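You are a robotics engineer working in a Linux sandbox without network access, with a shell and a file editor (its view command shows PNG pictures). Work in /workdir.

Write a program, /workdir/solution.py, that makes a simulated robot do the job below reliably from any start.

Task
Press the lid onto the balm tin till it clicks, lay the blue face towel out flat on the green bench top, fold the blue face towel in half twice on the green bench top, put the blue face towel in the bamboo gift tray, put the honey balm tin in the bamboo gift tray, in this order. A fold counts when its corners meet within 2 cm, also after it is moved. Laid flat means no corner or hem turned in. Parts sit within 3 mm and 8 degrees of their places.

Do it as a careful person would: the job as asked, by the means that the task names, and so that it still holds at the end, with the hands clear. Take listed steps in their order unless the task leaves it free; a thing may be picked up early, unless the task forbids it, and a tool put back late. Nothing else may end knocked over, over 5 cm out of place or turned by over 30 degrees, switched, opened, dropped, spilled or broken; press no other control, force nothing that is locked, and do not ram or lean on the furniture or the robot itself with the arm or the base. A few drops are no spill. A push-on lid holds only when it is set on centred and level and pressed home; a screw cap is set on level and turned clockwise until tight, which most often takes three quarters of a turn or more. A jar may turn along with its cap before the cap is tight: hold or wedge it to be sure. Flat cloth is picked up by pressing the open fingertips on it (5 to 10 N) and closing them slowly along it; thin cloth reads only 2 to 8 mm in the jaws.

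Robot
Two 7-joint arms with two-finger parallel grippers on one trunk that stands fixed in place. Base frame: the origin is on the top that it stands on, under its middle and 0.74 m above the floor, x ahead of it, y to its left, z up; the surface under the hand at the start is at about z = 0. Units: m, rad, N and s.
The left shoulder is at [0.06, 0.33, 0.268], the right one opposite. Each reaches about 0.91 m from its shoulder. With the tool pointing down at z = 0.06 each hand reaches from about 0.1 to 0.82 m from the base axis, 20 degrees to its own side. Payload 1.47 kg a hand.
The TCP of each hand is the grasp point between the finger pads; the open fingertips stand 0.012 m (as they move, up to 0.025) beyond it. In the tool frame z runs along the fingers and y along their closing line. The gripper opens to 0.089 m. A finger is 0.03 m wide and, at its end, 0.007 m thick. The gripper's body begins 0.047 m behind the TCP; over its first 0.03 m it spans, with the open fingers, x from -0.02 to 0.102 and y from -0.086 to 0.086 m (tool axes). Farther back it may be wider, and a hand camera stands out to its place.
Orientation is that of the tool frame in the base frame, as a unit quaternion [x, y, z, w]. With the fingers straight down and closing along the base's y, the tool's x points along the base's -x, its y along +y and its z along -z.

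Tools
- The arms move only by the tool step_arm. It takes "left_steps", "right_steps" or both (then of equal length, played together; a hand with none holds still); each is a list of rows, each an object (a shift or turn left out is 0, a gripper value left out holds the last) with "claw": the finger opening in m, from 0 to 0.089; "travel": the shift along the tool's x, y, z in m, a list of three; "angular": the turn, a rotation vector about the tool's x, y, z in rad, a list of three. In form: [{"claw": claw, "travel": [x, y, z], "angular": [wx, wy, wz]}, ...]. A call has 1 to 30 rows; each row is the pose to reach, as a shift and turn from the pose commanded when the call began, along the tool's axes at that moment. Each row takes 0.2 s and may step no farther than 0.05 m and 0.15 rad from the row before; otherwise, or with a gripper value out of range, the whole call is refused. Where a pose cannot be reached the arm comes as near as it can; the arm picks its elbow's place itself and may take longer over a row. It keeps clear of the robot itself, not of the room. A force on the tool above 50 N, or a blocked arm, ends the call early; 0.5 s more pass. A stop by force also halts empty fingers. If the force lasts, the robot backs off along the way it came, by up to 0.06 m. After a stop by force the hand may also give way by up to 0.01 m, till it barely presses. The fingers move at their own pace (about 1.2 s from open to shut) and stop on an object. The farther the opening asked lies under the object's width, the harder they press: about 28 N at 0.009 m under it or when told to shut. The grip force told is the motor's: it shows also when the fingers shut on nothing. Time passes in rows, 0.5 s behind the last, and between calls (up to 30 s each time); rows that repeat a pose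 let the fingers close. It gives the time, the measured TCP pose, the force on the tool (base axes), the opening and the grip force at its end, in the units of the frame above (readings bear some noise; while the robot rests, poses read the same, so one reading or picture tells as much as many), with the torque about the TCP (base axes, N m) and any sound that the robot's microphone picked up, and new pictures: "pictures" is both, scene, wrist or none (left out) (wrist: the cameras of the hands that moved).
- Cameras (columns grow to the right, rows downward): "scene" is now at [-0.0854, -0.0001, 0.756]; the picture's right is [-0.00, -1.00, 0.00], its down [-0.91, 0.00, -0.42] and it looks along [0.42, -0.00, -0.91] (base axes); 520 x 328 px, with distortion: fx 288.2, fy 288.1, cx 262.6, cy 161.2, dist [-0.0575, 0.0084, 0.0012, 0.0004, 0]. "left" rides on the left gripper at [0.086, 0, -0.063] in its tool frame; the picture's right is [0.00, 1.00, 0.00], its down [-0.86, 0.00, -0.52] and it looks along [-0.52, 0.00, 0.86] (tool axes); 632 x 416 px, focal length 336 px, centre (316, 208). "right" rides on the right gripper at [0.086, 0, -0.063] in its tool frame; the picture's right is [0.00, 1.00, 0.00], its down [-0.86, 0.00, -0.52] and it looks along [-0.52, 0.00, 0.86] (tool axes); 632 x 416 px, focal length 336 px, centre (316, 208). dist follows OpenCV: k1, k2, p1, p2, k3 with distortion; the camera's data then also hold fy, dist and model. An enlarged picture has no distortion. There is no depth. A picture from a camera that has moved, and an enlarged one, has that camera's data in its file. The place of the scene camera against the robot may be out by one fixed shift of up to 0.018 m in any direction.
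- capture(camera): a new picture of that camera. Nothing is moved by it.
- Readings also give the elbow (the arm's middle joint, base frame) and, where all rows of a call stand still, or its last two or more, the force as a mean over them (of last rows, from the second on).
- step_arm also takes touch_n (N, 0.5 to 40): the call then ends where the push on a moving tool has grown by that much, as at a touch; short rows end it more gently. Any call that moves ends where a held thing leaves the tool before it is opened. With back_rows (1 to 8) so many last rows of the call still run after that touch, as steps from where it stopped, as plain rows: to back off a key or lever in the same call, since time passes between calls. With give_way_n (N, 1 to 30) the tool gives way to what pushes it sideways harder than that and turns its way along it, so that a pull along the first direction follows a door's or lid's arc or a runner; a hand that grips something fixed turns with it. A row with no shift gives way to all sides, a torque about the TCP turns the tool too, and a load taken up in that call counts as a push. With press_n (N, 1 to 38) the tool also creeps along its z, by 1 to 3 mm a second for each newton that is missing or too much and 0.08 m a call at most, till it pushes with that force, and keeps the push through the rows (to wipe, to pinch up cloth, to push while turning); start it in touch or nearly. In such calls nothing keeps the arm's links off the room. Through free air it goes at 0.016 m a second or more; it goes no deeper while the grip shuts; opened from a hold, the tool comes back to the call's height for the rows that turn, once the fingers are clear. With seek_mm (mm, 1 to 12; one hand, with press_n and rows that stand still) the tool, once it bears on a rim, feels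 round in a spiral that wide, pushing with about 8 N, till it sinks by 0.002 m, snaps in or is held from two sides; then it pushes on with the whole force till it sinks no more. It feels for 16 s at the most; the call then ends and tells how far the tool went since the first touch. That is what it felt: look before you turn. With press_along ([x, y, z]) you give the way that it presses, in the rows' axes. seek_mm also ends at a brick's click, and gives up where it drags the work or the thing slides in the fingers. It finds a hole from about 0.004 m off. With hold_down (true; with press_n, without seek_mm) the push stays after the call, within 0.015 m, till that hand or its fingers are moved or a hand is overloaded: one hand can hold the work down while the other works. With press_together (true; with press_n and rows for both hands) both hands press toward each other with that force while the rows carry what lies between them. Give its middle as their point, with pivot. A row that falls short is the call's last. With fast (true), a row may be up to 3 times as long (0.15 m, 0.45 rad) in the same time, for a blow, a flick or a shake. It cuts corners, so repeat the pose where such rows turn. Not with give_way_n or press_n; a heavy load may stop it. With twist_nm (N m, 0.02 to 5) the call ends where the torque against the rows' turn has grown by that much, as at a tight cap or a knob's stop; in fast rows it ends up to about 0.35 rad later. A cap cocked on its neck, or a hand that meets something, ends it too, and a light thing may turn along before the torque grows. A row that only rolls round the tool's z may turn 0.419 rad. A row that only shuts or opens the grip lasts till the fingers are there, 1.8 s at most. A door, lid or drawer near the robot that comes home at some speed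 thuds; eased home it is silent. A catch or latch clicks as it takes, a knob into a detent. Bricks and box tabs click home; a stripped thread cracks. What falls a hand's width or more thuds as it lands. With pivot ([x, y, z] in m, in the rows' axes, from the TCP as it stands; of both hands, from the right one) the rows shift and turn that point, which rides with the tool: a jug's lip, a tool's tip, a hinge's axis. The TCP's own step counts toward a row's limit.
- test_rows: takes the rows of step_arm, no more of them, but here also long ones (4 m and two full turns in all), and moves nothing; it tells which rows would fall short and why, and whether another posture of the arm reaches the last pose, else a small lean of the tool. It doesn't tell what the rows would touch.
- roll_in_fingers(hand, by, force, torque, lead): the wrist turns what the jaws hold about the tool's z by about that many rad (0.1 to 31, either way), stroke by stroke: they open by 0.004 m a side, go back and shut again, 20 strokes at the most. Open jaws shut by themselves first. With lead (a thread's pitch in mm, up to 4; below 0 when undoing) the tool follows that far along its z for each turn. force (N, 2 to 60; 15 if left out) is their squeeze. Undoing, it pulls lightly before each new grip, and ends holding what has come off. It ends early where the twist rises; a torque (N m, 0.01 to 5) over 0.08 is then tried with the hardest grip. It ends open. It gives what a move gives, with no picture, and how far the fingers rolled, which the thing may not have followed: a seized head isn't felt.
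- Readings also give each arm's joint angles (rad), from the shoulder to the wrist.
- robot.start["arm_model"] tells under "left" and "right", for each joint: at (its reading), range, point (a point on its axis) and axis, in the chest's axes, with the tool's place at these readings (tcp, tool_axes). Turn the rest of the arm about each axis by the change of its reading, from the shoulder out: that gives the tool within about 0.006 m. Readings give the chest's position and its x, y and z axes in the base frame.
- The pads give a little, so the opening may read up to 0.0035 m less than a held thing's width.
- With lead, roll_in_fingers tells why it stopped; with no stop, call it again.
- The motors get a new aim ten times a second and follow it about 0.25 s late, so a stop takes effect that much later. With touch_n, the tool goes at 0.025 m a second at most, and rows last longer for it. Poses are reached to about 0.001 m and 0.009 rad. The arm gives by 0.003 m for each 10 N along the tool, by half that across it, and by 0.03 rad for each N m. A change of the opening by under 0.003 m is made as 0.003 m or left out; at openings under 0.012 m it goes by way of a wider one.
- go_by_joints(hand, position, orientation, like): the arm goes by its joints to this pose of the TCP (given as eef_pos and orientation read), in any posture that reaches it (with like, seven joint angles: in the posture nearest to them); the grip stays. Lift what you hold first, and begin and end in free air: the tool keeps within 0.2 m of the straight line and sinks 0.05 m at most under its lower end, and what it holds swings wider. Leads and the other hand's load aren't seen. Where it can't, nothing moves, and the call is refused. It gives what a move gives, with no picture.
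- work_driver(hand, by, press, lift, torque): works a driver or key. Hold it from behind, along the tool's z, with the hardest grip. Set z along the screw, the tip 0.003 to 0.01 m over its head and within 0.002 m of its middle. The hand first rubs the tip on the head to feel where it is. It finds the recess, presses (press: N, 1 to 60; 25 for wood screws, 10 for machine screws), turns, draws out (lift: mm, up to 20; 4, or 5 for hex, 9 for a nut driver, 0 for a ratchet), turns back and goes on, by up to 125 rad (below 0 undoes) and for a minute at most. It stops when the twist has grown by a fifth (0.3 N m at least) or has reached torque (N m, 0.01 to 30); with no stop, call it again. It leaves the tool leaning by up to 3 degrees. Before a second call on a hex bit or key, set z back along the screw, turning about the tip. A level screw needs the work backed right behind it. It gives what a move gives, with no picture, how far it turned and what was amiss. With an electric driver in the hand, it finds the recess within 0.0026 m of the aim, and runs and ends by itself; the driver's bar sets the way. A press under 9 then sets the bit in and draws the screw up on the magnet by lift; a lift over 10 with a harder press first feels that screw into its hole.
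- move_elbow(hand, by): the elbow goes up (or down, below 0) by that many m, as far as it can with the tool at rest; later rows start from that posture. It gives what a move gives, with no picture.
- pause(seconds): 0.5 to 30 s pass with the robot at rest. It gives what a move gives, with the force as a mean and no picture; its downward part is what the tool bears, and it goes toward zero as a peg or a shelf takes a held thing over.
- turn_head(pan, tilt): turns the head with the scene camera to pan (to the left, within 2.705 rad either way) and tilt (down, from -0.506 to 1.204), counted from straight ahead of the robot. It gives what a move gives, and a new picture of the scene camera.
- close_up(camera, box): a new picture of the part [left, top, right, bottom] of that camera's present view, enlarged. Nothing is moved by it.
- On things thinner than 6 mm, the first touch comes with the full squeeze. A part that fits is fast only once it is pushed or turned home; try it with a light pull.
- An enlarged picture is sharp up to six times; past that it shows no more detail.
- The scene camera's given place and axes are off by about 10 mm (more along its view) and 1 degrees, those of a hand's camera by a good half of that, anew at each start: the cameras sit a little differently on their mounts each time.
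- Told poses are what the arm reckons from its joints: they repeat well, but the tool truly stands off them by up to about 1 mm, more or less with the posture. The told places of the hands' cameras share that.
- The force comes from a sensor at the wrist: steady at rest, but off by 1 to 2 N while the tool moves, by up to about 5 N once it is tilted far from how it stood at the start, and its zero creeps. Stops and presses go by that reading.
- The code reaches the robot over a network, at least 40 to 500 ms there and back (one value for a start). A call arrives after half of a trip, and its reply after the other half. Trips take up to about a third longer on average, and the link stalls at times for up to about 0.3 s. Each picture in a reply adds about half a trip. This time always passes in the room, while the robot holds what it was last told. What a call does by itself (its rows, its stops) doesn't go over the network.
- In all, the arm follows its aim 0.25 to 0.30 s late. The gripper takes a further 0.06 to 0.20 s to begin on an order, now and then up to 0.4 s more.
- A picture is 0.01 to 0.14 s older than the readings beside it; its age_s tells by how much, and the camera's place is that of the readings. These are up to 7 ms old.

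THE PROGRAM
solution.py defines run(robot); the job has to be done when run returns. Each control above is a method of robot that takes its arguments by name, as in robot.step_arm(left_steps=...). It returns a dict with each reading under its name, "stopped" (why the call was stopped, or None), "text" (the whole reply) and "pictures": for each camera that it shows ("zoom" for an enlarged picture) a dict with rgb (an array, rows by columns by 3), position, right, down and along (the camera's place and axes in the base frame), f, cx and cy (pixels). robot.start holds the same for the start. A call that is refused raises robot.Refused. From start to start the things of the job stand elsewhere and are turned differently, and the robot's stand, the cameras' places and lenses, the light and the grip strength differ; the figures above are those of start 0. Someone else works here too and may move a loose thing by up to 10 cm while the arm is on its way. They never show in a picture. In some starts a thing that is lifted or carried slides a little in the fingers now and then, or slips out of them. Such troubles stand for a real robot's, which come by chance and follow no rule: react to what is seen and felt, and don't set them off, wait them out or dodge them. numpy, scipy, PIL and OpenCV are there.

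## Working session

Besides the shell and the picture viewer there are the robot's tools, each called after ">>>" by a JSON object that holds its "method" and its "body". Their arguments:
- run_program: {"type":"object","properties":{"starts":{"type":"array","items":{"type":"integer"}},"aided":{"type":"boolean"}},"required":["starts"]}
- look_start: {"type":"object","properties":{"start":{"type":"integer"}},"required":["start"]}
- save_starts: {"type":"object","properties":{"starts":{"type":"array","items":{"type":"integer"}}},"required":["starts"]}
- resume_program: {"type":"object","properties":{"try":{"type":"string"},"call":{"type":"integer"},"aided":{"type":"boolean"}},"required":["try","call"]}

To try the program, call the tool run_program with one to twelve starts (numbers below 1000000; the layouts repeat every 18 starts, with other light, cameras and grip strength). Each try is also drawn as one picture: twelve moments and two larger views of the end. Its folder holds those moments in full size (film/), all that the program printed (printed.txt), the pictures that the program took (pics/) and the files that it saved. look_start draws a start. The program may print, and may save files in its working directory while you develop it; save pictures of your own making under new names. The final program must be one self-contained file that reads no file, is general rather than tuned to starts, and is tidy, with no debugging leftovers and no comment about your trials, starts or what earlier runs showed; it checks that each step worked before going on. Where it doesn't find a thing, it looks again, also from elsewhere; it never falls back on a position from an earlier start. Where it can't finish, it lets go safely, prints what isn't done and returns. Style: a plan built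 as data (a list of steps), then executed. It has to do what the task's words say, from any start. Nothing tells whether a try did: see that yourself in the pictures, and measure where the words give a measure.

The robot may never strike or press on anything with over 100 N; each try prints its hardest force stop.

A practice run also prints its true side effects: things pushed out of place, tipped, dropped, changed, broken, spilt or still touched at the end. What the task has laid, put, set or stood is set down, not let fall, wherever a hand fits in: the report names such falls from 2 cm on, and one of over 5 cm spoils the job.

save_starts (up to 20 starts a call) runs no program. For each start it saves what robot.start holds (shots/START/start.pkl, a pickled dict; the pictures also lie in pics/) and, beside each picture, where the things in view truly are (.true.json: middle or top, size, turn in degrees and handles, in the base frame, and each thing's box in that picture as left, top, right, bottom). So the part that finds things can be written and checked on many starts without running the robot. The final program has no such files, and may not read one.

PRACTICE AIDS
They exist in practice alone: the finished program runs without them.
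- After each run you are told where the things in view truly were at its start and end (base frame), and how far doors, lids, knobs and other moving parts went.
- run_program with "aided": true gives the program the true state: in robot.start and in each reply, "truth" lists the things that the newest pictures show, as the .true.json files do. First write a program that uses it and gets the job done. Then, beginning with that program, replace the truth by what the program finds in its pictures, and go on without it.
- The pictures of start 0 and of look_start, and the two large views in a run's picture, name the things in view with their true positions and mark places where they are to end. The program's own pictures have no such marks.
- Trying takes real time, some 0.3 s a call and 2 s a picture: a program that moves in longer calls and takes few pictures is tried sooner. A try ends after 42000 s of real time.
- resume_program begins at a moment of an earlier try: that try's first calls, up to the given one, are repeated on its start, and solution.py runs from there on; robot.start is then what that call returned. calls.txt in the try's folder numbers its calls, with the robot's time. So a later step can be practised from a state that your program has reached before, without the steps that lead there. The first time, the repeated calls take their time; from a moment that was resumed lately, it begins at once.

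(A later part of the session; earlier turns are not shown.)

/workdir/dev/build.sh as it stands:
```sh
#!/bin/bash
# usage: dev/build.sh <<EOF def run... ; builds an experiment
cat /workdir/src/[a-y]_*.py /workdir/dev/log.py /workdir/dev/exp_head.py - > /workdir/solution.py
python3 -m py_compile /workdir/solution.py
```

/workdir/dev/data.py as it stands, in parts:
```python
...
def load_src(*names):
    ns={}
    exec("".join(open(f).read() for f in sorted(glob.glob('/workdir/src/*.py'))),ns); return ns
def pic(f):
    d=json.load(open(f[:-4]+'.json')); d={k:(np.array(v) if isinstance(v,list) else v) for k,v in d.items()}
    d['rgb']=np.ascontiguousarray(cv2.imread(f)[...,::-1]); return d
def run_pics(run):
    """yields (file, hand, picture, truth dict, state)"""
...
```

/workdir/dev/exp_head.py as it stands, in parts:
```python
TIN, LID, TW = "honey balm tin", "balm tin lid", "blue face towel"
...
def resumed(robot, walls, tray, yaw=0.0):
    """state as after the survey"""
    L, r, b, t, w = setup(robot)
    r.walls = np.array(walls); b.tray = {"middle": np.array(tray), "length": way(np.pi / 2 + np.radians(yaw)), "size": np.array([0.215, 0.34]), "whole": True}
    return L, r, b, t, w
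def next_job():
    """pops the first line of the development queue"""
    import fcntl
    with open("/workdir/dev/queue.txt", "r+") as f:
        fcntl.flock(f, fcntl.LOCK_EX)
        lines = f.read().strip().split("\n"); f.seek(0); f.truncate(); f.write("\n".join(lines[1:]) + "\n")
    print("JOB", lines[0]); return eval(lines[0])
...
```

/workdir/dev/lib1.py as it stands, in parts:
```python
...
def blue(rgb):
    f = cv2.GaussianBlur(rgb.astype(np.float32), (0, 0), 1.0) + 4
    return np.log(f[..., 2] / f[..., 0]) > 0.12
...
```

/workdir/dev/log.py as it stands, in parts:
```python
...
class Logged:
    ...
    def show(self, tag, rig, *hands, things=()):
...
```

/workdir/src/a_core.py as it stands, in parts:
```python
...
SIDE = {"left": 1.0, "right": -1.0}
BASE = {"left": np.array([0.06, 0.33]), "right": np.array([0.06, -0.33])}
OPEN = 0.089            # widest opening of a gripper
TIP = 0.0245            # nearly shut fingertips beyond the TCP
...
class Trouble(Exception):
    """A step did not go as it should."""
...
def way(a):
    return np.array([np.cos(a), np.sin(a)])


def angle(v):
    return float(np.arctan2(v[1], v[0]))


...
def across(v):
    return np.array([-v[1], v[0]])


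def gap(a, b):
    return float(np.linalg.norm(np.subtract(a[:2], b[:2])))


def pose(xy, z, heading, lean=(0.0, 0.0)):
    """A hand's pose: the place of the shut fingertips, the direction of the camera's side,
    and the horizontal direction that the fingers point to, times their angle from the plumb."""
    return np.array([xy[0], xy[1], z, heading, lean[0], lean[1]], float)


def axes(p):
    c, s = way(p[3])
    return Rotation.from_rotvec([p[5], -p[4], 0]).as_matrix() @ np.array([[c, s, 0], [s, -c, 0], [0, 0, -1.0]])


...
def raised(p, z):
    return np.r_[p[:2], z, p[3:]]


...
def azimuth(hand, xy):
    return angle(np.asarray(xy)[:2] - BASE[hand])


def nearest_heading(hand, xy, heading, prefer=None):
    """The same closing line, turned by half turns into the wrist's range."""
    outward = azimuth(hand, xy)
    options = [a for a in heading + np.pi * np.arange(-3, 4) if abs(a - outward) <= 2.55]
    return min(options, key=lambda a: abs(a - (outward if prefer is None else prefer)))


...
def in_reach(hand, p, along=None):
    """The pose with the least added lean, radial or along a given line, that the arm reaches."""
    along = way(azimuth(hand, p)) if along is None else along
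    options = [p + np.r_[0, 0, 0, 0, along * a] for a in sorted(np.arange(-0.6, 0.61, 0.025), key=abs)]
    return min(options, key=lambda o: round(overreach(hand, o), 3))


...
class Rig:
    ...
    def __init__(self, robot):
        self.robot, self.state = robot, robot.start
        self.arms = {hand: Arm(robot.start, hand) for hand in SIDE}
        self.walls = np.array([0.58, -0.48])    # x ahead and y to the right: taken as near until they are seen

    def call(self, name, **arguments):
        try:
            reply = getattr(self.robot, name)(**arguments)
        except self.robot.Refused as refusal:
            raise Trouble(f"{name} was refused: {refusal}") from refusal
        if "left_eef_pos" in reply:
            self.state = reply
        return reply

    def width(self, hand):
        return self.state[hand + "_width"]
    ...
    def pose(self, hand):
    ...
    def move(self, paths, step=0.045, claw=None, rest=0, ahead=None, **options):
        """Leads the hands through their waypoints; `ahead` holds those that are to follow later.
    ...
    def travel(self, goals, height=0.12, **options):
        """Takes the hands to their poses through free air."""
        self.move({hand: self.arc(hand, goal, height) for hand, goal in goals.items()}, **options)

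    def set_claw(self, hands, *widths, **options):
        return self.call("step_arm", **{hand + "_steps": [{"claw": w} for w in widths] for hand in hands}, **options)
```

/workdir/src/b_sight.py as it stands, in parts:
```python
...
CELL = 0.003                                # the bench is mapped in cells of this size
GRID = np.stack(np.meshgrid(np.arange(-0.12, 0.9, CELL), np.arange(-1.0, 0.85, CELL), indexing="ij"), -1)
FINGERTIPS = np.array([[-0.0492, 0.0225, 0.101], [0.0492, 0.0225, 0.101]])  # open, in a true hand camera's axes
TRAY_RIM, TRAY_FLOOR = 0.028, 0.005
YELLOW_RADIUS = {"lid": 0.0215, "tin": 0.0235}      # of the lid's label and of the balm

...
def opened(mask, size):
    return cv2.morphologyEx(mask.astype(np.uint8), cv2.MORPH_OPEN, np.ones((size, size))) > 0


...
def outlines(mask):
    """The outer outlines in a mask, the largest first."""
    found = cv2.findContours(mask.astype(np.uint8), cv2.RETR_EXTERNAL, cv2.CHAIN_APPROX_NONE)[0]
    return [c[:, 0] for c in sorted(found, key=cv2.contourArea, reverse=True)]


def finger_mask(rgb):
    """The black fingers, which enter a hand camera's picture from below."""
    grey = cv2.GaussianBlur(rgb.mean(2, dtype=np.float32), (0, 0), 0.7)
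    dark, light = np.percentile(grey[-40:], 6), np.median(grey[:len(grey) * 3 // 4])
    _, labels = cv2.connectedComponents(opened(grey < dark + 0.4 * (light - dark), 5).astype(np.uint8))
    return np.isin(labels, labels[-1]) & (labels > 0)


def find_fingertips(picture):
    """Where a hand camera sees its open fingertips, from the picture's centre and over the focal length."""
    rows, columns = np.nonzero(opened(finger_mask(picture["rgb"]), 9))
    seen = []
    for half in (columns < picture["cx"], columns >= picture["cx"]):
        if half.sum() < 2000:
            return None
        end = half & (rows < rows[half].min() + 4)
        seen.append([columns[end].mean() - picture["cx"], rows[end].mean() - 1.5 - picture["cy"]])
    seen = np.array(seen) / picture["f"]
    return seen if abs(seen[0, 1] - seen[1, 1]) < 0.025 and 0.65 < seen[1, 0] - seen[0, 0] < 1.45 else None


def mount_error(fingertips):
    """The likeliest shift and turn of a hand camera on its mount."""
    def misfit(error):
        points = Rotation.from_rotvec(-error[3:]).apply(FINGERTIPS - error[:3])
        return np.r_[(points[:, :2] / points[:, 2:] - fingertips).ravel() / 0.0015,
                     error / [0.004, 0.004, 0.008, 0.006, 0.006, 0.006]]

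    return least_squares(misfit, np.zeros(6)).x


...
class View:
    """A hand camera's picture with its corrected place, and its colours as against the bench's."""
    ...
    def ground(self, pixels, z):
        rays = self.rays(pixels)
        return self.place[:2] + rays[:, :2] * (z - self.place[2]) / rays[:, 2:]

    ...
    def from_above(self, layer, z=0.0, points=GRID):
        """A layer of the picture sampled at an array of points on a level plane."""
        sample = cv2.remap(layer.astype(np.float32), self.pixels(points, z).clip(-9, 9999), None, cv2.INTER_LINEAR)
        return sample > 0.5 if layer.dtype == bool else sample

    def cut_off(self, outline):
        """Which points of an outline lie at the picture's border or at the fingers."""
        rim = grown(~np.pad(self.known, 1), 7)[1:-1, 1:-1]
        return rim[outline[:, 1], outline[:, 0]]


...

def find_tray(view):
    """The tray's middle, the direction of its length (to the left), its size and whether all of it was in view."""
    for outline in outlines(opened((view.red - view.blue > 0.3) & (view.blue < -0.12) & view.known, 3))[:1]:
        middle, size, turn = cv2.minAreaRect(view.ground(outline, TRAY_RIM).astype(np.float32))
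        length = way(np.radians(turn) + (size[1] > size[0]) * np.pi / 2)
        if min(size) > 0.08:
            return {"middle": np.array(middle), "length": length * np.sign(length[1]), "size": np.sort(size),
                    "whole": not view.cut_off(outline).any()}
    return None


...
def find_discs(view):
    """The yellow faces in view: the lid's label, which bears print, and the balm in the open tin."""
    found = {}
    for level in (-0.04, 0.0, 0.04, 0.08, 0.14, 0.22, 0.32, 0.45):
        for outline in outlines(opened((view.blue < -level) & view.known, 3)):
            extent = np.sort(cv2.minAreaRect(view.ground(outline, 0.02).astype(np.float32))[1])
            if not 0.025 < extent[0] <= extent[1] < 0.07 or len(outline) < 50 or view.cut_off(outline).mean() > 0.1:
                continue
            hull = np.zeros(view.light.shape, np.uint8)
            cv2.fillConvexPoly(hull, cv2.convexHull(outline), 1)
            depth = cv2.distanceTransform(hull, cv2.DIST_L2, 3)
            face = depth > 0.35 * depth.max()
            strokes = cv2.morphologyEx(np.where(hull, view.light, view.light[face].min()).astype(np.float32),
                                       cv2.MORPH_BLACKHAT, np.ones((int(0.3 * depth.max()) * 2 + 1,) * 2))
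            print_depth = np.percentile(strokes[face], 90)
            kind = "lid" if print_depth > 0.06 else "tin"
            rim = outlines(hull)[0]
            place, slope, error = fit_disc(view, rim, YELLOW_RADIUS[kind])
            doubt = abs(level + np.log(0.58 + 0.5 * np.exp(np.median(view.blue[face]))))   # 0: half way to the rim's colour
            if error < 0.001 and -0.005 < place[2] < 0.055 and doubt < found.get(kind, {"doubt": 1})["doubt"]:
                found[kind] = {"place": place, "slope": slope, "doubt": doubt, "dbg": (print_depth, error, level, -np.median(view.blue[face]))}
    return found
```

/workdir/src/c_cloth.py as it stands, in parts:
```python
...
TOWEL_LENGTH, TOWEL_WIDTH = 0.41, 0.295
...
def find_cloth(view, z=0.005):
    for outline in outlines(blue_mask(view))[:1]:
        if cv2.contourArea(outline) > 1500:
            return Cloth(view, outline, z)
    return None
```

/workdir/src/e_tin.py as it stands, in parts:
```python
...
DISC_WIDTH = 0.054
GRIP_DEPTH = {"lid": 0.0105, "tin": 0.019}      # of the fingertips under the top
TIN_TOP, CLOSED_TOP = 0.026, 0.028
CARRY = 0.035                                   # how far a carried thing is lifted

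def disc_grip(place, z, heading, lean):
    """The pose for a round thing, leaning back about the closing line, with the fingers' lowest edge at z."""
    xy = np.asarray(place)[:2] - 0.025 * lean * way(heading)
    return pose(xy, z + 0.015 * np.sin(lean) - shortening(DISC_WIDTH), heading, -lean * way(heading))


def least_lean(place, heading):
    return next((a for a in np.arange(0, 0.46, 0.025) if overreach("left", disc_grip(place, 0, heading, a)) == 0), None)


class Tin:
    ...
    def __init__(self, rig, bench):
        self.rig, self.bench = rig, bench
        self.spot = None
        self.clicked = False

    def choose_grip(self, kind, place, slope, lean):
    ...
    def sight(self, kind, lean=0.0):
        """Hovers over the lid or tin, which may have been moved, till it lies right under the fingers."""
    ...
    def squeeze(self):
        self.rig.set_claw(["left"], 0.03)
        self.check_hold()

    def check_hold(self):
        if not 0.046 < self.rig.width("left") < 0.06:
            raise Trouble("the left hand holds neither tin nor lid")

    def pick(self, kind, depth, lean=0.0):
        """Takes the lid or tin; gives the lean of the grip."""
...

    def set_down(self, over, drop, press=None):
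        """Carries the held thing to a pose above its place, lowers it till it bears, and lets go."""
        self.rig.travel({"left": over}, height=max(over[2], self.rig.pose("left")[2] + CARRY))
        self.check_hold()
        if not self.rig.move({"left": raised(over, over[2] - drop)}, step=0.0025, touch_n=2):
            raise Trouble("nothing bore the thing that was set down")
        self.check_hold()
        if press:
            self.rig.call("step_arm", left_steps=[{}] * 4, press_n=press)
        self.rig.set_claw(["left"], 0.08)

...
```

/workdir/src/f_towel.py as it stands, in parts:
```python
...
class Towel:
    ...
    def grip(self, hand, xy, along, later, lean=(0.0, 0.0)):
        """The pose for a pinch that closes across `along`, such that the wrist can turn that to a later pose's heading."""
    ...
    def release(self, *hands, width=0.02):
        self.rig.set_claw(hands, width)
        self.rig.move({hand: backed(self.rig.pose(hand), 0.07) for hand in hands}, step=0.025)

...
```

```bash
cd /workdir && python3 - <<'EOF'
import re
s=open('src/b_sight.py').read()
old=s[s.index('def finger_mask'):s.index('def mount_error')]
new='''def finger_mask(rgb):
    """The black fingers, which enter a hand camera's picture from below."""
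    soft = cv2.GaussianBlur(rgb.astype(np.float32), (0, 0), 0.7)
    grey = soft.mean(2)
    dark, light = np.percentile(grey[-40:], 6), np.median(grey[:len(grey) * 3 // 4])
    colour = cv2.GaussianBlur(soft - grey[..., None], (0, 0), 1.0)
    tinge = np.linalg.norm(colour - np.median(colour[-40:][grey[-40:] < dark + 8], axis=0), axis=2)
    _, labels = cv2.connectedComponents(opened(grey + tinge < dark + 0.4 * (light - dark), 5).astype(np.uint8))
    return np.isin(labels, labels[-1]) & (labels > 0)


def find_fingertips(picture):
    """Where a hand camera sees its open fingertips, from the picture's centre and over the focal length."""
    rows, columns = np.nonzero(opened(finger_mask(picture["rgb"]), 9))
    seen = []
    for half in (columns < picture["cx"], columns >= picture["cx"]):
        if half.sum() < 2000:
            return None
        end = half & (rows < rows[half].min() + 4)
        if np.ptp(columns[end]) > 36:
            return None
        seen.append([columns[end].mean() - picture["cx"], rows[end].mean() - 1.5 - picture["cy"]])
    seen = np.array(seen) / picture["f"]
    (left, right), slant = seen[:, 0], seen[0, 1] - seen[1, 1]
    return seen if abs(slant) < 0.025 and 0.7 < right - left < 1.35 and abs(left + right) < 0.4 else None


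'''
s=s.replace(old,new)
s=s.replace(', "dbg": (print_depth, error, level, -np.median(view.blue[face]))','')
open('src/b_sight.py','w').write(s)
EOF
cat > /tmp/t.py <<'EOF'
import sys; sys.path.insert(0,'/workdir/dev')
from data import *
np.set_printoptions(precision=3,suppress=True,linewidth=200)
ns=load_src(); opened=ns['opened']
runs=sorted(glob.glob('runs/0*'))
data={}
for run in runs:
    for f,h,p,T,st in run_pics(run):
        if h in('left','right') and (os.path.basename(f).startswith('000') or (st is not None and st['state'].get(h+'_width',0.089)>0.088)):
            data.setdefault((run.split('start')[1],h),[]).append((f,p))
for d in sorted(glob.glob('shots/*')):
    for f in glob.glob(d+'/pics/*_left.png')+glob.glob(d+'/pics/*_right.png'):
        data.setdefault((d.split('/')[1],f[:-4].split('_')[-1]),[]).append((f,pic(f)))
for key,P in sorted(data.items()):
    S=[(f,ns['find_fingertips'](p)) for f,p in P[:40]]
    ok=[s for f,s in S if s is not None]
    if not ok: print(key,len(S),'NONE'); continue
    m=np.median(ok,axis=0)
    print(key,len(S),len(ok),m.ravel(),'span %.2f sum %.2f'%(m[1,0]-m[0,0],m[:,0].sum()),[(f[5:],round(float(np.abs(s-m).max()),3)) for f,s in S if s is not None and np.abs(s-m).max()>0.012])
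EOF
python3 /tmp/t.py
```

```text
('0', 'left') 3 3 [-0.453  0.232  0.531  0.229] span 0.98 sum 0.08 []
('0', 'right') 3 3 [-0.503  0.229  0.42   0.235] span 0.92 sum -0.08 []
('1', 'left') 3 3 [-0.521  0.173  0.484  0.182] span 1.00 sum -0.04 []
('1', 'right') 3 3 [-0.516  0.294  0.492  0.286] span 1.01 sum -0.02 []
('10', 'left') 1 1 [-0.426  0.167  0.434  0.167] span 0.86 sum 0.01 []
('10', 'right') 1 1 [-0.515  0.205  0.516  0.208] span 1.03 sum 0.00 []
('11', 'left') 23 11 [-0.444  0.22   0.496  0.217] span 0.94 sum 0.05 [('019_start11/pics/036_left.png', 0.058), ('019_start11/pics/045_left.png', 0.055), ('019_start11/pics/069_left.png', 0.053), ('020_start11/pics/065_left.png', 0.056)]
('11', 'right') 3 3 [-0.547  0.212  0.452  0.199] span 1.00 sum -0.09 []
('12', 'left') 1 1 [-0.464  0.217  0.499  0.226] span 0.96 sum 0.03 []
('12', 'right') 1 1 [-0.445  0.202  0.48   0.202] span 0.93 sum 0.03 []
('13', 'left') 1 1 [-0.496  0.25   0.502  0.25 ] span 1.00 sum 0.01 []
('13', 'right') 1 1 [-0.421  0.244  0.524  0.247] span 0.94 sum 0.10 []
('14', 'left') 1 1 [-0.592  0.25   0.666  0.25 ] span 1.26 sum 0.07 []
('14', 'right') 1 1 [-0.47   0.158  0.465  0.152] span 0.94 sum -0.01 []
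('15', 'left') 1 1 [-0.469  0.223  0.489  0.229] span 0.96 sum 0.02 []
('15', 'right') 1 1 [-0.513  0.205  0.49   0.202] span 1.00 sum -0.02 []
('16', 'left') 1 1 [-0.526  0.265  0.548  0.271] span 1.07 sum 0.02 []
('16', 'right') 1 1 [-0.494  0.277  0.545  0.274] span 1.04 sum 0.05 []
('17', 'left') 1 1 [-0.566  0.238  0.479  0.235] span 1.05 sum -0.09 []
('17', 'right') 1 1 [-0.5    0.238  0.488  0.235] span 0.99 sum -0.01 []
('19', 'left') 25 19 [-0.587  0.238  0.414  0.238] span 1.00 sum -0.17 []
('19', 'right') 40 26 [-0.529  0.223  0.385  0.229] span 0.91 sum -0.14 []
('2', 'left') 1 1 [-0.465  0.22   0.479  0.229] span 0.94 sum 0.01 []
('2', 'right') 1 1 [-0.436  0.25   0.474  0.241] span 0.91 sum 0.04 []
('22', 'left') 28 26 [-0.436  0.268  0.52   0.277] span 0.96 sum 0.08 []
('22', 'right') 4 4 [-0.551  0.214  0.481  0.215] span 1.03 sum -0.07 []
('23', 'left') 11 11 [-0.457  0.143  0.455  0.146] span 0.91 sum -0.00 []
('23', 'right') 2 2 [-0.461  0.158  0.53   0.158] span 0.99 sum 0.07 []
('24', 'left') 22 22 [-0.46   0.149  0.489  0.149] span 0.95 sum 0.03 []
('24', 'right') 4 4 [-0.483  0.173  0.399  0.17 ] span 0.88 sum -0.08 []
('26', 'left') 11 11 [-0.486  0.194  0.463  0.193] span 0.95 sum -0.02 []
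('26', 'right') 2 2 [-0.482  0.294  0.531  0.3  ] span 1.01 sum 0.05 []
('28', 'left') 11 10 [-0.529  0.185  0.506  0.19 ] span 1.04 sum -0.02 []
('28', 'right') 2 2 [-0.495  0.223  0.506  0.231] span 1.00 sum 0.01 []
('3', 'left') 1 1 [-0.567  0.247  0.55   0.241] span 1.12 sum -0.02 []
('3', 'right') 1 1 [-0.51   0.265  0.5    0.262] span 1.01 sum -0.01 []
('4', 'left') 1 1 [-0.405  0.214  0.472  0.202] span 0.88 sum 0.07 []
('4', 'right') 1 1 [-0.573  0.232  0.395  0.235] span 0.97 sum -0.18 []
('5', 'left') 1 1 [-0.476  0.223  0.463  0.214] span 0.94 sum -0.01 []
('5', 'right') 1 1 [-0.43   0.217  0.464  0.211] span 0.89 sum 0.03 []
('6', 'left') 2 2 [-0.48   0.217  0.458  0.226] span 0.94 sum -0.02 []
('6', 'right') 2 2 [-0.483  0.182  0.419  0.182] span 0.90 sum -0.06 []
('7', 'left') 2 2 [-0.464  0.277  0.542  0.268] span 1.01 sum 0.08 []
('7', 'right') 2 2 [-0.428  0.229  0.558  0.229] span 0.99 sum 0.13 []
('8', 'left') 1 1 [-0.428  0.149  0.434  0.143] span 0.86 sum 0.01 []
('8', 'right') 1 1 [-0.479  0.309  0.537  0.312] span 1.02 sum 0.06 []
('9', 'left') 1 1 [-0.447  0.271  0.448  0.274] span 0.89 sum 0.00 []
('9', 'right') 1 1 [-0.537  0.232  0.508  0.232] span 1.05 sum -0.03 []
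```

```bash
cd /workdir && sed -i 's/0.7 < right - left < 1.35/0.65 < right - left < 1.45/' src/b_sight.py && python3 - <<'EOF'
import json,glob,numpy as np
for i in range(18):
    T={}
    for f in glob.glob(f'shots/{i}/pics/*.true.json'):
        d=json.load(open(f)); d=d if isinstance(d,list) else d.get('things',d)
        for t in d: T[t['name']]=t
    b=T['green bench top']; tr=T['bamboo gift tray']; bo=T['balm board']; tw=T['blue face towel']
    print(i,'wall %.3f %.3f'%(b['top'][0]+b['size'][1]/2,b['top'][1]-b['size'][0]/2),'left %.2f'%(b['top'][1]+b['size'][0]/2),'tray',tr['centre'][:2],tr['yaw'],'board',bo['centre'][:2],'tin',T.get('honey balm tin',{}).get('centre'),'lid',T.get('balm tin lid',{}).get('centre'),'towel',tw['centre'][:2])
EOF
```

```text
0 wall 0.692 -0.590 left 0.60 tray [0.465, 0.284] -8.0 board [0.257, 0.3] tin [0.287, 0.231, 0.022] lid [0.208, 0.346, 0.013] towel [0.337, -0.326]
1 wall 0.692 -0.590 left 0.60 tray [0.475, 0.335] -9.0 board [0.257, 0.3] tin [0.286, 0.235, 0.022] lid [0.097, 0.176, 0.006] towel [0.435, -0.24]Traceback (most recent call last):
  File "<stdin>", line 7, in <module>
KeyError: 'bamboo gift tray'
```

```bash
cd /workdir && python3 - <<'EOF'
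import json,glob,numpy as np
for i in range(18):
    T={}
    for f in glob.glob(f'shots/{i}/pics/*.true.json'):
        d=json.load(open(f)); d=d if isinstance(d,list) else d.get('things',d)
        for t in d: T[t['name']]=t
    b=T['green bench top']; tr=T.get('bamboo gift tray') or T.get('bamboo gift tray inside') or {}; bo=T.get('balm board',{}); tw=T['blue face towel']
    print(i,'wall %.3f %.3f'%(b['top'][0]+b['size'][1]/2,b['top'][1]-b['size'][0]/2),'tray',tr.get('centre',tr.get('top',[]))[:2],tr.get('yaw'),'board',bo.get('centre',[])[:2],'tin',T.get('honey balm tin',{}).get('centre'),'lid',T.get('balm tin lid',{}).get('centre'),'towel',tw['centre'][:2])
EOF
```

```text
0 wall 0.692 -0.590 tray [0.465, 0.284] -8.0 board [0.257, 0.3] tin [0.287, 0.231, 0.022] lid [0.208, 0.346, 0.013] towel [0.337, -0.326]
1 wall 0.692 -0.590 tray [0.475, 0.335] -9.0 board [0.257, 0.3] tin [0.286, 0.235, 0.022] lid [0.097, 0.176, 0.006] towel [0.435, -0.24]
2 wall 0.693 -0.590 tray [0.459, 0.331] -6.0 board [] tin [0.235, 0.341, 0.022] lid [0.195, 0.453, 0.006] towel [0.338, -0.289]
3 wall 0.693 -0.490 tray [0.464, 0.383] 6.0 board [] tin [0.227, 0.342, 0.022] lid [0.151, 0.538, 0.006] towel [0.414, -0.185]
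4 wall 0.693 -0.490 tray [0.474, 0.399] -8.0 board [0.241, 0.38] tin [0.19, 0.369, 0.021] lid [0.255, 0.294, 0.012] towel [0.386, -0.237]
5 wall 0.693 -0.490 tray [0.457, 0.433] 4.0 board [0.257, 0.4] tin [0.293, 0.352, 0.022] lid [0.23, 0.472, 0.014] towel [0.325, -0.163]
6 wall 0.693 -0.790 tray [0.475, 0.096] -4.0 board [0.241, 0.071] tin [0.29, -0.011, 0.021] lid [0.065, 0.177, 0.006] towel [0.399, -0.428]
7 wall 0.692 -0.590 tray [0.445, 0.305] -2.0 board [0.257, 0.3] tin [0.224, 0.378, 0.022] lid [0.168, 0.187, 0.006] towel [0.432, -0.245]
8 wall 0.593 -0.690 tray [0.373, 0.223] -2.0 board [0.157, 0.2] tin [0.194, 0.184, 0.022] lid [-0.006, 0.209, 0.006] towel [0.296, -0.32]
9 wall 0.692 -0.590 tray [0.447, 0.288] -5.0 board [0.229, 0.293] tin [0.188, 0.271, 0.022] lid [0.227, 0.445, 0.006] towel [0.317, -0.307]
10 wall 0.692 -0.490 tray [0.457, 0.434] -1.0 board [] tin [0.298, 0.31, 0.021] lid [0.165, 0.496, 0.006] towel [0.418, -0.145]
11 wall 0.692 -0.590 tray [0.476, 0.315] -9.0 board [0.257, 0.3] tin [0.252, 0.222, 0.022] lid [0.2, 0.346, 0.012] towel [0.423, -0.347]
12 wall 0.643 -0.490 tray [0.427, 0.402] -7.0 board [] tin [0.205, 0.326, 0.022] lid [0.12, 0.561, 0.006] towel [0.375, -0.255]
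13 wall 0.692 -0.690 tray [0.448, 0.195] 0.0 board [0.257, 0.2] tin [0.226, 0.119, 0.022] lid [0.139, 0.221, 0.006] towel [0.412, -0.351]
14 wall 0.643 -0.540 tray [0.401, 0.386] -2.0 board [0.207, 0.35] tin [0.24, 0.268, 0.022] lid [0.228, 0.438, 0.013] towel [0.334, -0.19]
15 wall 0.643 -0.540 tray [0.392, 0.381] 2.0 board [0.207, 0.35] tin [0.235, 0.281, 0.022] lid [0.133, 0.201, 0.006] towel [0.35, -0.221]
16 wall 0.692 -0.490 tray [0.473, 0.421] -9.0 board [] tin [0.29, 0.346, 0.022] lid [0.216, 0.497, 0.011] towel [0.455, -0.187]
17 wall 0.693 -0.490 tray [0.465, 0.388] 5.0 board [0.257, 0.4] tin [0.292, 0.317, 0.022] lid [0.201, 0.381, 0.012] towel [0.366, -0.21]
```

```bash
cd /workdir && cat > dev/queue.txt <<'EOF'
dict(tests=[(0.55,-0.29,0.03,5),(0.55,-0.25,0.022,5),(0.55,-0.2,0.04,3)])
dict(tests=[(0.545,0.02,0.03,5),(0.545,0.0,0.022,5),(0.545,-0.02,0.04,3)])
EOF
dev/build.sh <<'EOF'
def run(robot):
    J = next_job()
    L, r, b, t, w = resumed(robot,(0.693,-0.589),(0.476,0.336),-9)
    for x, y, width, force in J["tests"]:
        p = pose((x, y), 0, np.pi / 2)
        r.travel({"right": raised(p, 0.08)}, claw=width)
        r.move({"right": raised(p, 0.035)}, step=0.02)
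        r.move({"right": raised(p, -0.006)}, step=0.005, touch_n=2.5)
        for shares in ((1, 1, 1, 0.5), (0,)):
            r.call("step_arm", press_n=force, right_steps=[{"claw": width * s} for s in shares])
        L.show("pinched", r, "right")
        r.move({"right": raised(p, 0.07)}, step=0.02, rest=1)
        L.capture(camera="scene"); L.show(f"lifted {width} {force}", r, "right", things=[TW]); L.capture(camera="right")
        r.move({"right": raised(p, 0.025)}, step=0.02); w.release("right")
EOF
```

```text
(no output)
```

>>> {"method": "resume_program", "body": {"try": "032_start19", "call": 81, "aided": true}}

```text
start 19: the program ran to its end; ended at 216 s after 33 calls; force stops 0; side effects: none; picture: runs/037_start19/film.png
truly, at the start (base frame, m): balm tin lid middle [0.097, 0.176, 0.006], turned -11.0 degrees; blue face towel middle [0.435, -0.24, 0.02], its own corners [[0.42, -0.137, 0.019], [0.509, -0.172, 0.003], [0.487, -0.183, 0.029], [0.297, -0.32, 0.003]], 26% lying open; green bench top top [0.314, 0.005, 0.0], turned -90.0 degrees; bamboo gift tray inside top [0.475, 0.335, 0.005], turned -9.0 degrees; honey balm tin middle [0.286, 0.235, 0.022], turned 45.0 degrees; bamboo gift tray middle [0.475, 0.335, 0.014], turned -9.0 degrees; balm board middle [0.257, 0.3, 0.005], turned -90.0 degrees
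truly, at the end (base frame, m): balm tin lid middle [0.097, 0.176, 0.006], turned -11.0 degrees; blue face towel middle [0.526, -0.144, 0.008], its own corners [[0.582, 0.068, 0.008], [0.585, 0.041, 0.013], [0.592, -0.314, 0.009], [0.608, -0.339, 0.006]], 49% lying open; green bench top top [0.314, 0.005, 0.0], turned -90.0 degrees; bamboo gift tray inside top [0.475, 0.335, 0.005], turned -9.0 degrees; honey balm tin middle [0.286, 0.235, 0.022], turned 45.0 degrees; bamboo gift tray middle [0.475, 0.335, 0.014], turned -9.0 degrees; balm board middle [0.257, 0.3, 0.005], turned -90.0 degrees
JOB dict(tests=[(0.55,-0.29,0.03,5),(0.55,-0.25,0.022,5),(0.55,-0.2,0.04,3)])
[5] t=179.0 real=23 pinched | r [ 0.552 -0.29   0.008  1.571  0.004 -0.007] F[0.1, 0.1, 5.1] w=0.0045 g=25.9
[7] t=180.7 real=29 lifted 0.03 5 | r [ 0.548 -0.29   0.068  1.568 -0.001  0.001] F[-0.4, 0.0, -0.5] w=0.0045 g=25.9
      own [[0.584, 0.069, 0.009], [0.574, 0.062, 0.01], [0.574, -0.337, 0.039], [0.598, -0.339, 0.005]] open 0.49 top 0.079
[16] t=194.2 real=70 pinched | r [ 0.55  -0.25   0.009  1.578  0.003  0.   ] F[-1.6, 0.4, 4.9] w=0.0033 g=26.0
[18] t=195.9 real=77 lifted 0.022 5 | r [ 0.55  -0.25   0.068  1.568  0.     0.   ] F[-0.5, 0.2, -0.3] w=0.0021 g=25.9
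      own [[0.584, 0.069, 0.009], [0.574, 0.061, 0.011], [0.579, -0.319, 0.009], [0.607, -0.34, 0.006]] open 0.49 top 0.069
[27] t=209.8 real=113 pinched | r [ 0.55  -0.2    0.009  1.571 -0.003  0.   ] F[-0.4, -0.3, 3.4] w=0.006 g=15.2
[29] t=211.5 real=121 lifted 0.04 3 | r [ 0.549 -0.2    0.068  1.571  0.     0.   ] F[-0.3, 0.0, -0.9] w=0.0048 g=25.5
      own [[0.582, 0.068, 0.008], [0.585, 0.041, 0.013], [0.587, -0.315, 0.008], [0.608, -0.339, 0.006]] open 0.48 top 0.082
```

>>> {"method": "resume_program", "body": {"try": "033_start19", "call": 98, "aided": true}}

```text
start 19: the program ran to its end; ended at 246 s after 33 calls; force stops 0; side effects: none; picture: runs/038_start19/film.png
truly, at the start (base frame, m): balm tin lid middle [0.097, 0.176, 0.006], turned -11.0 degrees; blue face towel middle [0.435, -0.24, 0.02], its own corners [[0.42, -0.137, 0.019], [0.509, -0.172, 0.003], [0.487, -0.183, 0.029], [0.297, -0.32, 0.003]], 26% lying open; green bench top top [0.314, 0.005, 0.0], turned -90.0 degrees; bamboo gift tray inside top [0.475, 0.335, 0.005], turned -9.0 degrees; honey balm tin middle [0.286, 0.235, 0.022], turned 45.0 degrees; bamboo gift tray middle [0.475, 0.335, 0.014], turned -9.0 degrees; balm board middle [0.257, 0.3, 0.005], turned -90.0 degrees
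truly, at the end (base frame, m): balm tin lid middle [0.097, 0.176, 0.006], turned -11.0 degrees; blue face towel middle [0.521, -0.032, 0.013], its own corners [[0.59, 0.073, 0.008], [0.577, 0.07, 0.009], [0.585, 0.074, 0.013], [0.597, 0.025, 0.012]], 26% lying open; green bench top top [0.314, 0.005, 0.0], turned -90.0 degrees; bamboo gift tray inside top [0.475, 0.335, 0.005], turned -9.0 degrees; honey balm tin middle [0.286, 0.235, 0.022], turned 45.0 degrees; bamboo gift tray middle [0.475, 0.335, 0.014], turned -9.0 degrees; balm board middle [0.257, 0.3, 0.005], turned -90.0 degrees
JOB dict(tests=[(0.545,0.02,0.03,5),(0.545,0.0,0.022,5),(0.545,-0.02,0.04,3)])
[5] t=206.0 real=27 pinched | r [0.546 0.02  0.015 1.565 0.    0.   ] F[-0.4, -0.2, 4.8] w=0.0045 g=26.5
[7] t=207.5 real=35 lifted 0.03 5 | r [0.544 0.019 0.067 1.574 0.    0.   ] F[-0.1, -0.2, -0.3] w=0.0045 g=25.4
      own [[0.588, 0.075, 0.008], [0.576, 0.072, 0.009], [0.583, 0.076, 0.013], [0.558, 0.06, 0.042]] open 0.26 top 0.081
[16] t=225.2 real=103 pinched | r [0.546 0.    0.015 1.568 0.001 0.007] F[0.7, 0.6, 4.5] w=0.0039 g=26.2
[18] t=226.7 real=111 lifted 0.022 5 | r [ 0.544 -0.     0.067  1.574  0.    -0.003] F[-0.4, -0.4, -0.8] w=0.0039 g=26.2
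      own [[0.589, 0.075, 0.008], [0.576, 0.071, 0.009], [0.584, 0.076, 0.013], [0.572, 0.053, 0.044]] open 0.25 top 0.08
[27] t=240.3 real=162 pinched | r [ 0.546 -0.019  0.019  1.578  0.003  0.006] F[0.5, 1.0, 3.8] w=0.0048 g=25.6
[29] t=241.8 real=172 lifted 0.04 3 | r [ 0.544 -0.021  0.068  1.568 -0.    -0.006] F[-0.2, -0.1, -0.5] w=0.0045 g=25.5
      own [[0.59, 0.072, 0.008], [0.577, 0.069, 0.009], [0.585, 0.073, 0.013], [0.592, 0.029, 0.033]] open 0.24 top 0.08
```

```bash
cd /workdir
python3 - <<'EOF'
s=open('src/a_core.py').read()
s=s.replace('''        self.walls = np.array([0.58, -0.48])    # x ahead and y to the right: taken as near until they are seen
''','''        self.walls = np.array([0.58, -0.48])    # x ahead and y to the right: taken as near until they are seen
        self.clicked = False
''')
s=s.replace('''            self.state = reply
        return reply
''','''            self.state = reply
        self.clicked |= any(sound in str(reply.get("heard")) for sound in ("snap", "click"))
        return reply
''')
s+='''
    def set_free(self):
        """Lowers the hands till what they hold bears on something, opens them and lifts them clear."""
        holding = [hand for hand in SIDE if 0.0015 < self.width(hand) < 0.06 and self.state[hand + "_gripper_force"] > 2]
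        for hand in holding:
            self.move({hand: in_reach(hand, raised(self.pose(hand), 0.0))}, step=0.005, touch_n=2)
            self.set_claw([hand], self.width(hand) + 0.02)
        for hand in SIDE:
            if self.pose(hand)[2] < 0.1:
                self.move({hand: in_reach(hand, raised(self.pose(hand), 0.12))})
        self.set_claw(SIDE, OPEN)
'''
open('src/a_core.py','w').write(s)

s=open('src/b_sight.py').read()
s=s.replace('''TRAY_RIM, TRAY_FLOOR = 0.028, 0.005
''','''TRAY_RIM, TRAY_FLOOR, TRAY_INSIDE = 0.028, 0.005, np.array([0.2, 0.326])
''')
s=s.replace('''def find_tray(view):
    """The tray's middle, the direction of its length (to the left), its size and whether all of it was in view."""
    for outline in outlines(opened((view.red - view.blue > 0.3) & (view.blue < -0.12) & view.known, 3))[:1]:
        middle, size, turn = cv2.minAreaRect(view.ground(outline, TRAY_RIM).astype(np.float32))
        length = way(np.radians(turn) + (size[1] > size[0]) * np.pi / 2)
        if min(size) > 0.08:
            return {"middle": np.array(middle), "length": length * np.sign(length[1]), "size": np.sort(size),
                    "whole": not view.cut_off(outline).any()}
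    return None
''','''class Tray:
    """The tray as one view shows it. Its own axes point away from the robot and to the left."""

    def __init__(self, view, outline):
        middle, size, turn = cv2.minAreaRect(view.ground(outline, TRAY_RIM).astype(np.float32))
        length = way(np.radians(turn) + (size[1] > size[0]) * np.pi / 2)
        self.middle, self.size, self.length = np.array(middle), np.sort(size), length * np.sign(length[1])
        self.axes = np.array([-across(self.length), self.length])
        self.whole = not view.cut_off(outline).any()
        self.right_edge = self.middle[1] - np.abs(self.axes[:, 1]) @ TRAY_INSIDE / 2

    def local(self, xy):
        return (np.asarray(xy)[..., :2] - self.middle) @ self.axes.T

    def at(self, ahead, left):
        return self.middle + np.array([ahead, left]) @ self.axes

    def holds(self, xy, margin):
        return bool((np.abs(self.local(xy)) < TRAY_INSIDE / 2 - margin).all())


def find_tray(view):
    for outline in outlines(opened((view.red - view.blue > 0.3) & (view.blue < -0.12) & view.known, 3))[:1]:
        tray = Tray(view, outline)
        if tray.size[0] > 0.08:
            return tray
    return None
''')
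open('src/b_sight.py','w').write(s)
EOF
cat > src/d_work.py <<'EOF'


# ---------------------------------------------------------------- the work place

PARKED = {"left": pose((0.36, 0.46), 0.25, 0.4), "right": pose((0.36, -0.30), 0.30, 0.1)}


def looking_down(hand, xy, height, heading=0.0):
    """The pose that holds a hand's camera plumb over a point, with the fingers out of its way."""
    p = pose(xy, height, heading, 0.35 * way(heading))
    p[:3] -= axes(p) @ [0.086, 0, -0.063 - TIP]
    return in_reach(hand, p)


def away(xy):
    return np.linalg.norm(GRID - np.asarray(xy)[:2], axis=-1)


def beyond(value, limit):
    return np.maximum(0, value - limit)


class Bench:
    """What the hands' cameras have shown of the work place."""

    def __init__(self, rig):
        self.rig = rig
        self.fingertips = {hand: [] for hand in SIDE}
        self.tints = dict.fromkeys(SIDE)
        self.bare = np.zeros(GRID.shape[:2], bool)
        self.discs = {}
        self.tray, self.walls_seen = None, False
        for hand, picture in rig.state.get("pictures", {}).items():
            self.calibrate(hand, picture)

    def calibrate(self, hand, picture):
        seen = find_fingertips(picture) if hand in SIDE and self.rig.width(hand) > OPEN - 0.001 else None
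        if seen is not None:
            self.fingertips[hand].append(seen)

    def look(self, hand):
        picture = self.rig.call("capture", camera=hand)["pictures"][hand]
        self.calibrate(hand, picture)
        if not self.fingertips[hand]:
            raise Trouble(f"the {hand} camera doesn't show its fingertips")
        view = View(picture, mount_error(np.median(self.fingertips[hand], axis=0)), self.tints[hand])
        self.tints[hand] = view.tint
        known = view.from_above(view.known)
        self.bare[known] = view.bare()[known]
        return view

    def look_from(self, hand, p):
        self.rig.travel({hand: p}, claw=OPEN, rest=1)
        return self.look(hand)

    def park(self, *hands):
        goals = {hand: PARKED[hand] for hand in hands or SIDE if gap(self.rig.pose(hand), PARKED[hand]) > 0.02}
        if goals:
            self.rig.travel(goals, claw=OPEN)

    def clear(self):
        return all(self.rig.pose(hand)[2] > 0.15 for hand in SIDE)

    def find_walls(self):
        for xy, heading in (((0.33, -0.25), 2.4), ((0.36, -0.28), 2.1), ((0.38, -0.18), 2.6)):
            walls = find_walls(self.look_from("right", pose(xy, 0.31, heading)))
            if walls is not None:
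                self.rig.walls, self.walls_seen = walls, True
                return self.park("right")
        raise Trouble("the bench's edges are not in sight")

    def find_tray(self):
        """Looks down on the whole tray; gives that view."""
        x = self.rig.walls[0] - 0.24
        places = [(x, 0.3), (x, 0.1), (x, 0.5), (x - 0.1, 0.3)] if self.tray is None else [self.tray.middle, (x, 0.3)]
        for _ in range(6):
            view = self.look_from("left", looking_down("left", places.pop(0), 0.46))
            tray = find_tray(view)
            if tray and tray.whole:
                self.tray = tray
                return view
            places = ([tray.middle] if tray else []) + places + [(x, 0.2), (x, 0.4)]
        raise Trouble("the tray is not in sight")

    def survey(self):
        self.find_walls()
        self.find_tray()

    def surveyed(self):
        return self.walls_seen and self.tray is not None

    def zone(self):
        """The far left corner of where the towel is spread out: beside the tray, clear of the walls,
        and so that the near right corner is not too close to the right arm's base."""
        x = min(0.58, self.rig.walls[0] - 0.10)
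        least = self.rig.walls[1] + TOWEL_LENGTH + 0.12
        options = np.linspace(max(least, self.tray.right_edge - 0.08), least, 20)
        return np.array([x, max(options, key=lambda y: min(0.2, gap((x - TOWEL_WIDTH, y - TOWEL_LENGTH + 0.02), BASE["right"])))])

    def find_disc(self, kind):
        """Looks round the left arm's base till the lid or the tin shows; gives its rough place."""
        sweep = [(-0.1, 0.33), (-1.1, 0.27), (0.9, 0.31), (-0.7, 0.48), (0.3, 0.45), (1.8, 0.28), (-0.55, 0.25), (0.4, 0.25)]
        while kind not in self.discs and sweep:
            outward, distance = sweep.pop(0)
            view = self.look_from("left", pose(BASE["left"] + distance * way(outward), 0.2, outward))
            self.discs.update({name: disc["place"] for name, disc in find_discs(view).items()})
        if kind not in self.discs:
            raise Trouble(f"the {kind} is not in sight")
        return self.discs[kind]

    def free_spot(self, clearance, cost):
        """The bare spot in the left hand's reach where a cost, given on the grid, is least."""
        bare = ~opened(~self.bare, 3)
        room = CELL * cv2.distanceTransform(bare.astype(np.uint8), cv2.DIST_L2, 5)
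        fit = ((room > clearance) & (away(BASE["left"]) > 0.14) & (away(BASE["left"]) < 0.6) & (away((0, 0)) > 0.2)
               & (GRID[..., 0] < self.rig.walls[0] - 0.17) & (GRID[..., 0] > 0.02) & (GRID[..., 1] > -0.16))
        if not fit.any():
            raise Trouble("no free spot is in sight")
        return GRID[fit][cost[fit].argmin()]
EOF
python3 - <<'EOF'
s=open('/workdir/src/e_tin.py').read()
s=s.replace('''        self.spot = None
        self.clicked = False
''','''        self.spot = None
''')
i=s.index('    def set_down(')
s=s[:i]+'''    def set_down(self, drop, press=None):
        """Lowers the held thing till it bears, and lets go."""
        self.check_hold()
        here = self.rig.pose("left")
        if not self.rig.move({"left": raised(here, here[2] - drop)}, step=0.0025, touch_n=2):
            raise Trouble("nothing bore the thing that was set down")
        self.check_hold()
        if press:
            self.rig.call("step_arm", left_steps=[{}] * 4, press_n=press)
        self.rig.set_claw(["left"], self.rig.width("left") + 0.022)

    def move_to(self, kind, depth, spot, heading):
        """Stands the lid or tin on a spot of the bench."""
        lean = self.pick(kind, depth, least_lean(spot, heading))
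        z, top = self.rig.pose("left")[2], self.bench.discs.pop(kind)[2]
        self.rig.travel({"left": raised(disc_grip(spot, 0, heading, lean), z + 0.012)}, height=z + CARRY)
        self.set_down(top + 0.01)
        self.bench.discs[kind] = np.r_[spot, HEIGHT[kind]]

    def centre(self, spot, z, heading):
        """Squeezes a thing from two sides, which centres it under the hand; ends holding it."""
        for turn in (np.pi / 4, -np.pi / 4):
            self.rig.set_claw(["left"], 0.08)
            self.rig.move({"left": disc_grip(spot, z, heading + turn, 0)})
            self.squeeze()

    def work_spot(self, kind, other):
        """A free spot near the lid or tin, apart from the other one; the tin keeps out of the towel's way."""
        cost = (away(self.bench.find_disc(kind)) + 20 * beyond(0.28, away(BASE["left"])) + 20 * beyond(0.115, away(other))
                + 20 * (kind == "tin") * beyond(self.bench.zone()[1] + 0.16, GRID[..., 1]))
        return self.bench.free_spot(0.06, cost)

    def lay_lid_aside(self):
        spot = self.work_spot("lid", self.spot)
        self.move_to("lid", GRIP_DEPTH["lid"], spot, azimuth("left", spot if least_lean(spot, azimuth("left", self.spot)) else self.spot))
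        return spot

    def lid_lies_on(self):
        return self.spot is not None and gap(self.bench.find_disc("lid"), self.spot) < 0.045

    def stand(self):
        """Stands the open tin level on a known spot of the bench."""
        if self.lid_lies_on():
            self.lay_lid_aside()
        self.spot = None
        spot = self.work_spot("tin", self.bench.find_disc("lid"))
        heading = azimuth("left", spot)
        self.move_to("tin", GRIP_DEPTH["tin"], spot, heading)
        self.centre(spot, 0.008, heading)
        self.rig.set_claw(["left"], 0.08)
        self.spot = spot

    def stands(self):
        if self.spot is None or self.lid_lies_on():
            return False
        tin = self.sight("tin")
        return gap(tin["place"], self.spot) < 0.006 and tin["place"][2] < HEIGHT["tin"] + 0.008

    def cover(self):
        """Sets the lid on the tin, centred and level."""
        heading = azimuth("left", self.spot)
        self.centre(self.lay_lid_aside(), 0.002, heading)
        del self.bench.discs["lid"]
        self.rig.travel({"left": disc_grip(self.spot, HEIGHT["tin"] + 0.008, heading - np.pi / 4, 0)}, height=CARRY)
        self.rig.clicked = False
        self.set_down(0.022, press=5)
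        self.bench.discs["lid"] = np.r_[self.spot, HEIGHT["shut"]]

    def covered(self):
        lid = self.sight("lid")
        return (gap(lid["place"], self.spot) < 0.007 and abs(lid["place"][2] - HEIGHT["shut"] - 0.001) < 0.006
                and np.linalg.norm(lid["slope"]) < 0.1)

    def press(self):
        """Pushes on the lid's middle with the shut fingertips, harder and harder, till it clicks.
        Without a click the lid is lifted aside: the tin comes along only if it is fast."""
        over = pose(self.sight("lid")["place"], HEIGHT["shut"] + 0.012, self.rig.pose("left")[3])
        self.rig.move({"left": raised(over, 0.07)}, claw=0.0, rest=5)
        self.rig.move({"left": over})
        self.rig.move({"left": raised(over, HEIGHT["shut"] - 0.004)}, step=0.0025, touch_n=3)
        for force in (12, 22, 31, 38):
            self.rig.call("step_arm", left_steps=[{}] * 7, press_n=force)
            if self.rig.clicked:
                break
        self.rig.move({"left": raised(over, 0.07)})
        clicked = self.rig.clicked
        if not clicked:
            self.lay_lid_aside()
        lid = self.sight("lid")
        self.fast = lid["place"][2] > 0.02 and np.linalg.norm(lid["slope"]) < 0.1

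    def shut(self):
        return self.fast

    def place_in_tray(self):
        """The middle of the widest stretch of the tray's floor that the towel leaves free."""
        cloth = find_cloth(self.bench.find_tray(), 0.02)
        if cloth is None:
            raise Trouble("the towel is not in sight in the tray")
        tray, half = self.bench.tray, TRAY_INSIDE[1] / 2
        covered = tray.local(cloth.points)[:, 1]
        free, end = max((half - covered.max(), 1), (half + covered.min(), -1))
        return end * (half - np.clip(free / 2, DISC_WIDTH / 2 + 0.005, 0.05))

    def pack(self):
        """Carries the shut tin low along the tray's near side, lifts it over the rim and stands it beside the towel."""
        left = self.place_in_tray()
        tray = self.bench.tray
        spot, front = tray.at(0, left), tray.at(-TRAY_INSIDE[0] / 2 - 0.055, left)
        heading = nearest_heading("left", spot, angle(tray.length))
        lean = self.pick("lid", GRIP_DEPTH["tin"], least_lean(spot, heading))
        z, top = self.rig.pose("left")[2], self.bench.discs.pop("lid")[2]
        bottom = z - top + HEIGHT["shut"]
        over = raised(disc_grip(spot, 0, heading, lean), bottom + TRAY_RIM + 0.012)
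        self.rig.travel({"left": in_reach("left", pose(front, over[2], heading))}, height=over[2])
        self.rig.move({"left": [over, raised(over, bottom + TRAY_FLOOR + 0.014)]}, step=0.025)
        self.set_down(0.03)
        self.bench.discs["lid"] = np.r_[spot, HEIGHT["shut"] + TRAY_FLOOR]

    def packed(self):
        lid = self.sight("lid")
        return (self.bench.tray.holds(lid["place"], DISC_WIDTH / 2 - 0.005) and np.linalg.norm(lid["slope"]) < 0.14
                and abs(lid["place"][2] - HEIGHT["shut"] - TRAY_FLOOR) < 0.009)
'''
s=s.replace('''TIN_TOP, CLOSED_TOP = 0.026, 0.028
''','''HEIGHT = {"lid": 0.012, "tin": 0.026, "shut": 0.028}
''')
s=s.replace('''        self.spot = None

    def choose_grip''','''        self.spot, self.fast = None, False

    def choose_grip''')
open('/workdir/src/e_tin.py','w').write(s)
EOF
sed -n 1,30p src/e_tin.py
```

```text
# ---------------------------------------------------------------- the tin and its lid

DISC_WIDTH = 0.054
GRIP_DEPTH = {"lid": 0.0105, "tin": 0.019}      # of the fingertips under the top
HEIGHT = {"lid": 0.012, "tin": 0.026, "shut": 0.028}
CARRY = 0.035                                   # how far a carried thing is lifted


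def disc_grip(place, z, heading, lean):
    """The pose for a round thing, leaning back about the closing line, with the fingers' lowest edge at z."""
    xy = np.asarray(place)[:2] - 0.025 * lean * way(heading)
    return pose(xy, z + 0.015 * np.sin(lean) - shortening(DISC_WIDTH), heading, -lean * way(heading))


def least_lean(place, heading):
    return next((a for a in np.arange(0, 0.46, 0.025) if overreach("left", disc_grip(place, 0, heading, a)) == 0), None)


class Tin:
    """The left hand's work on the tin. Once it is shut, it is known by its lid."""

    def __init__(self, rig, bench):
        self.rig, self.bench = rig, bench
        self.spot, self.fast = None, False

    def choose_grip(self, kind, place, slope, lean):
        """The heading and lean that keep the fingers clear of other things and across the thing's slope."""
        options = []
```

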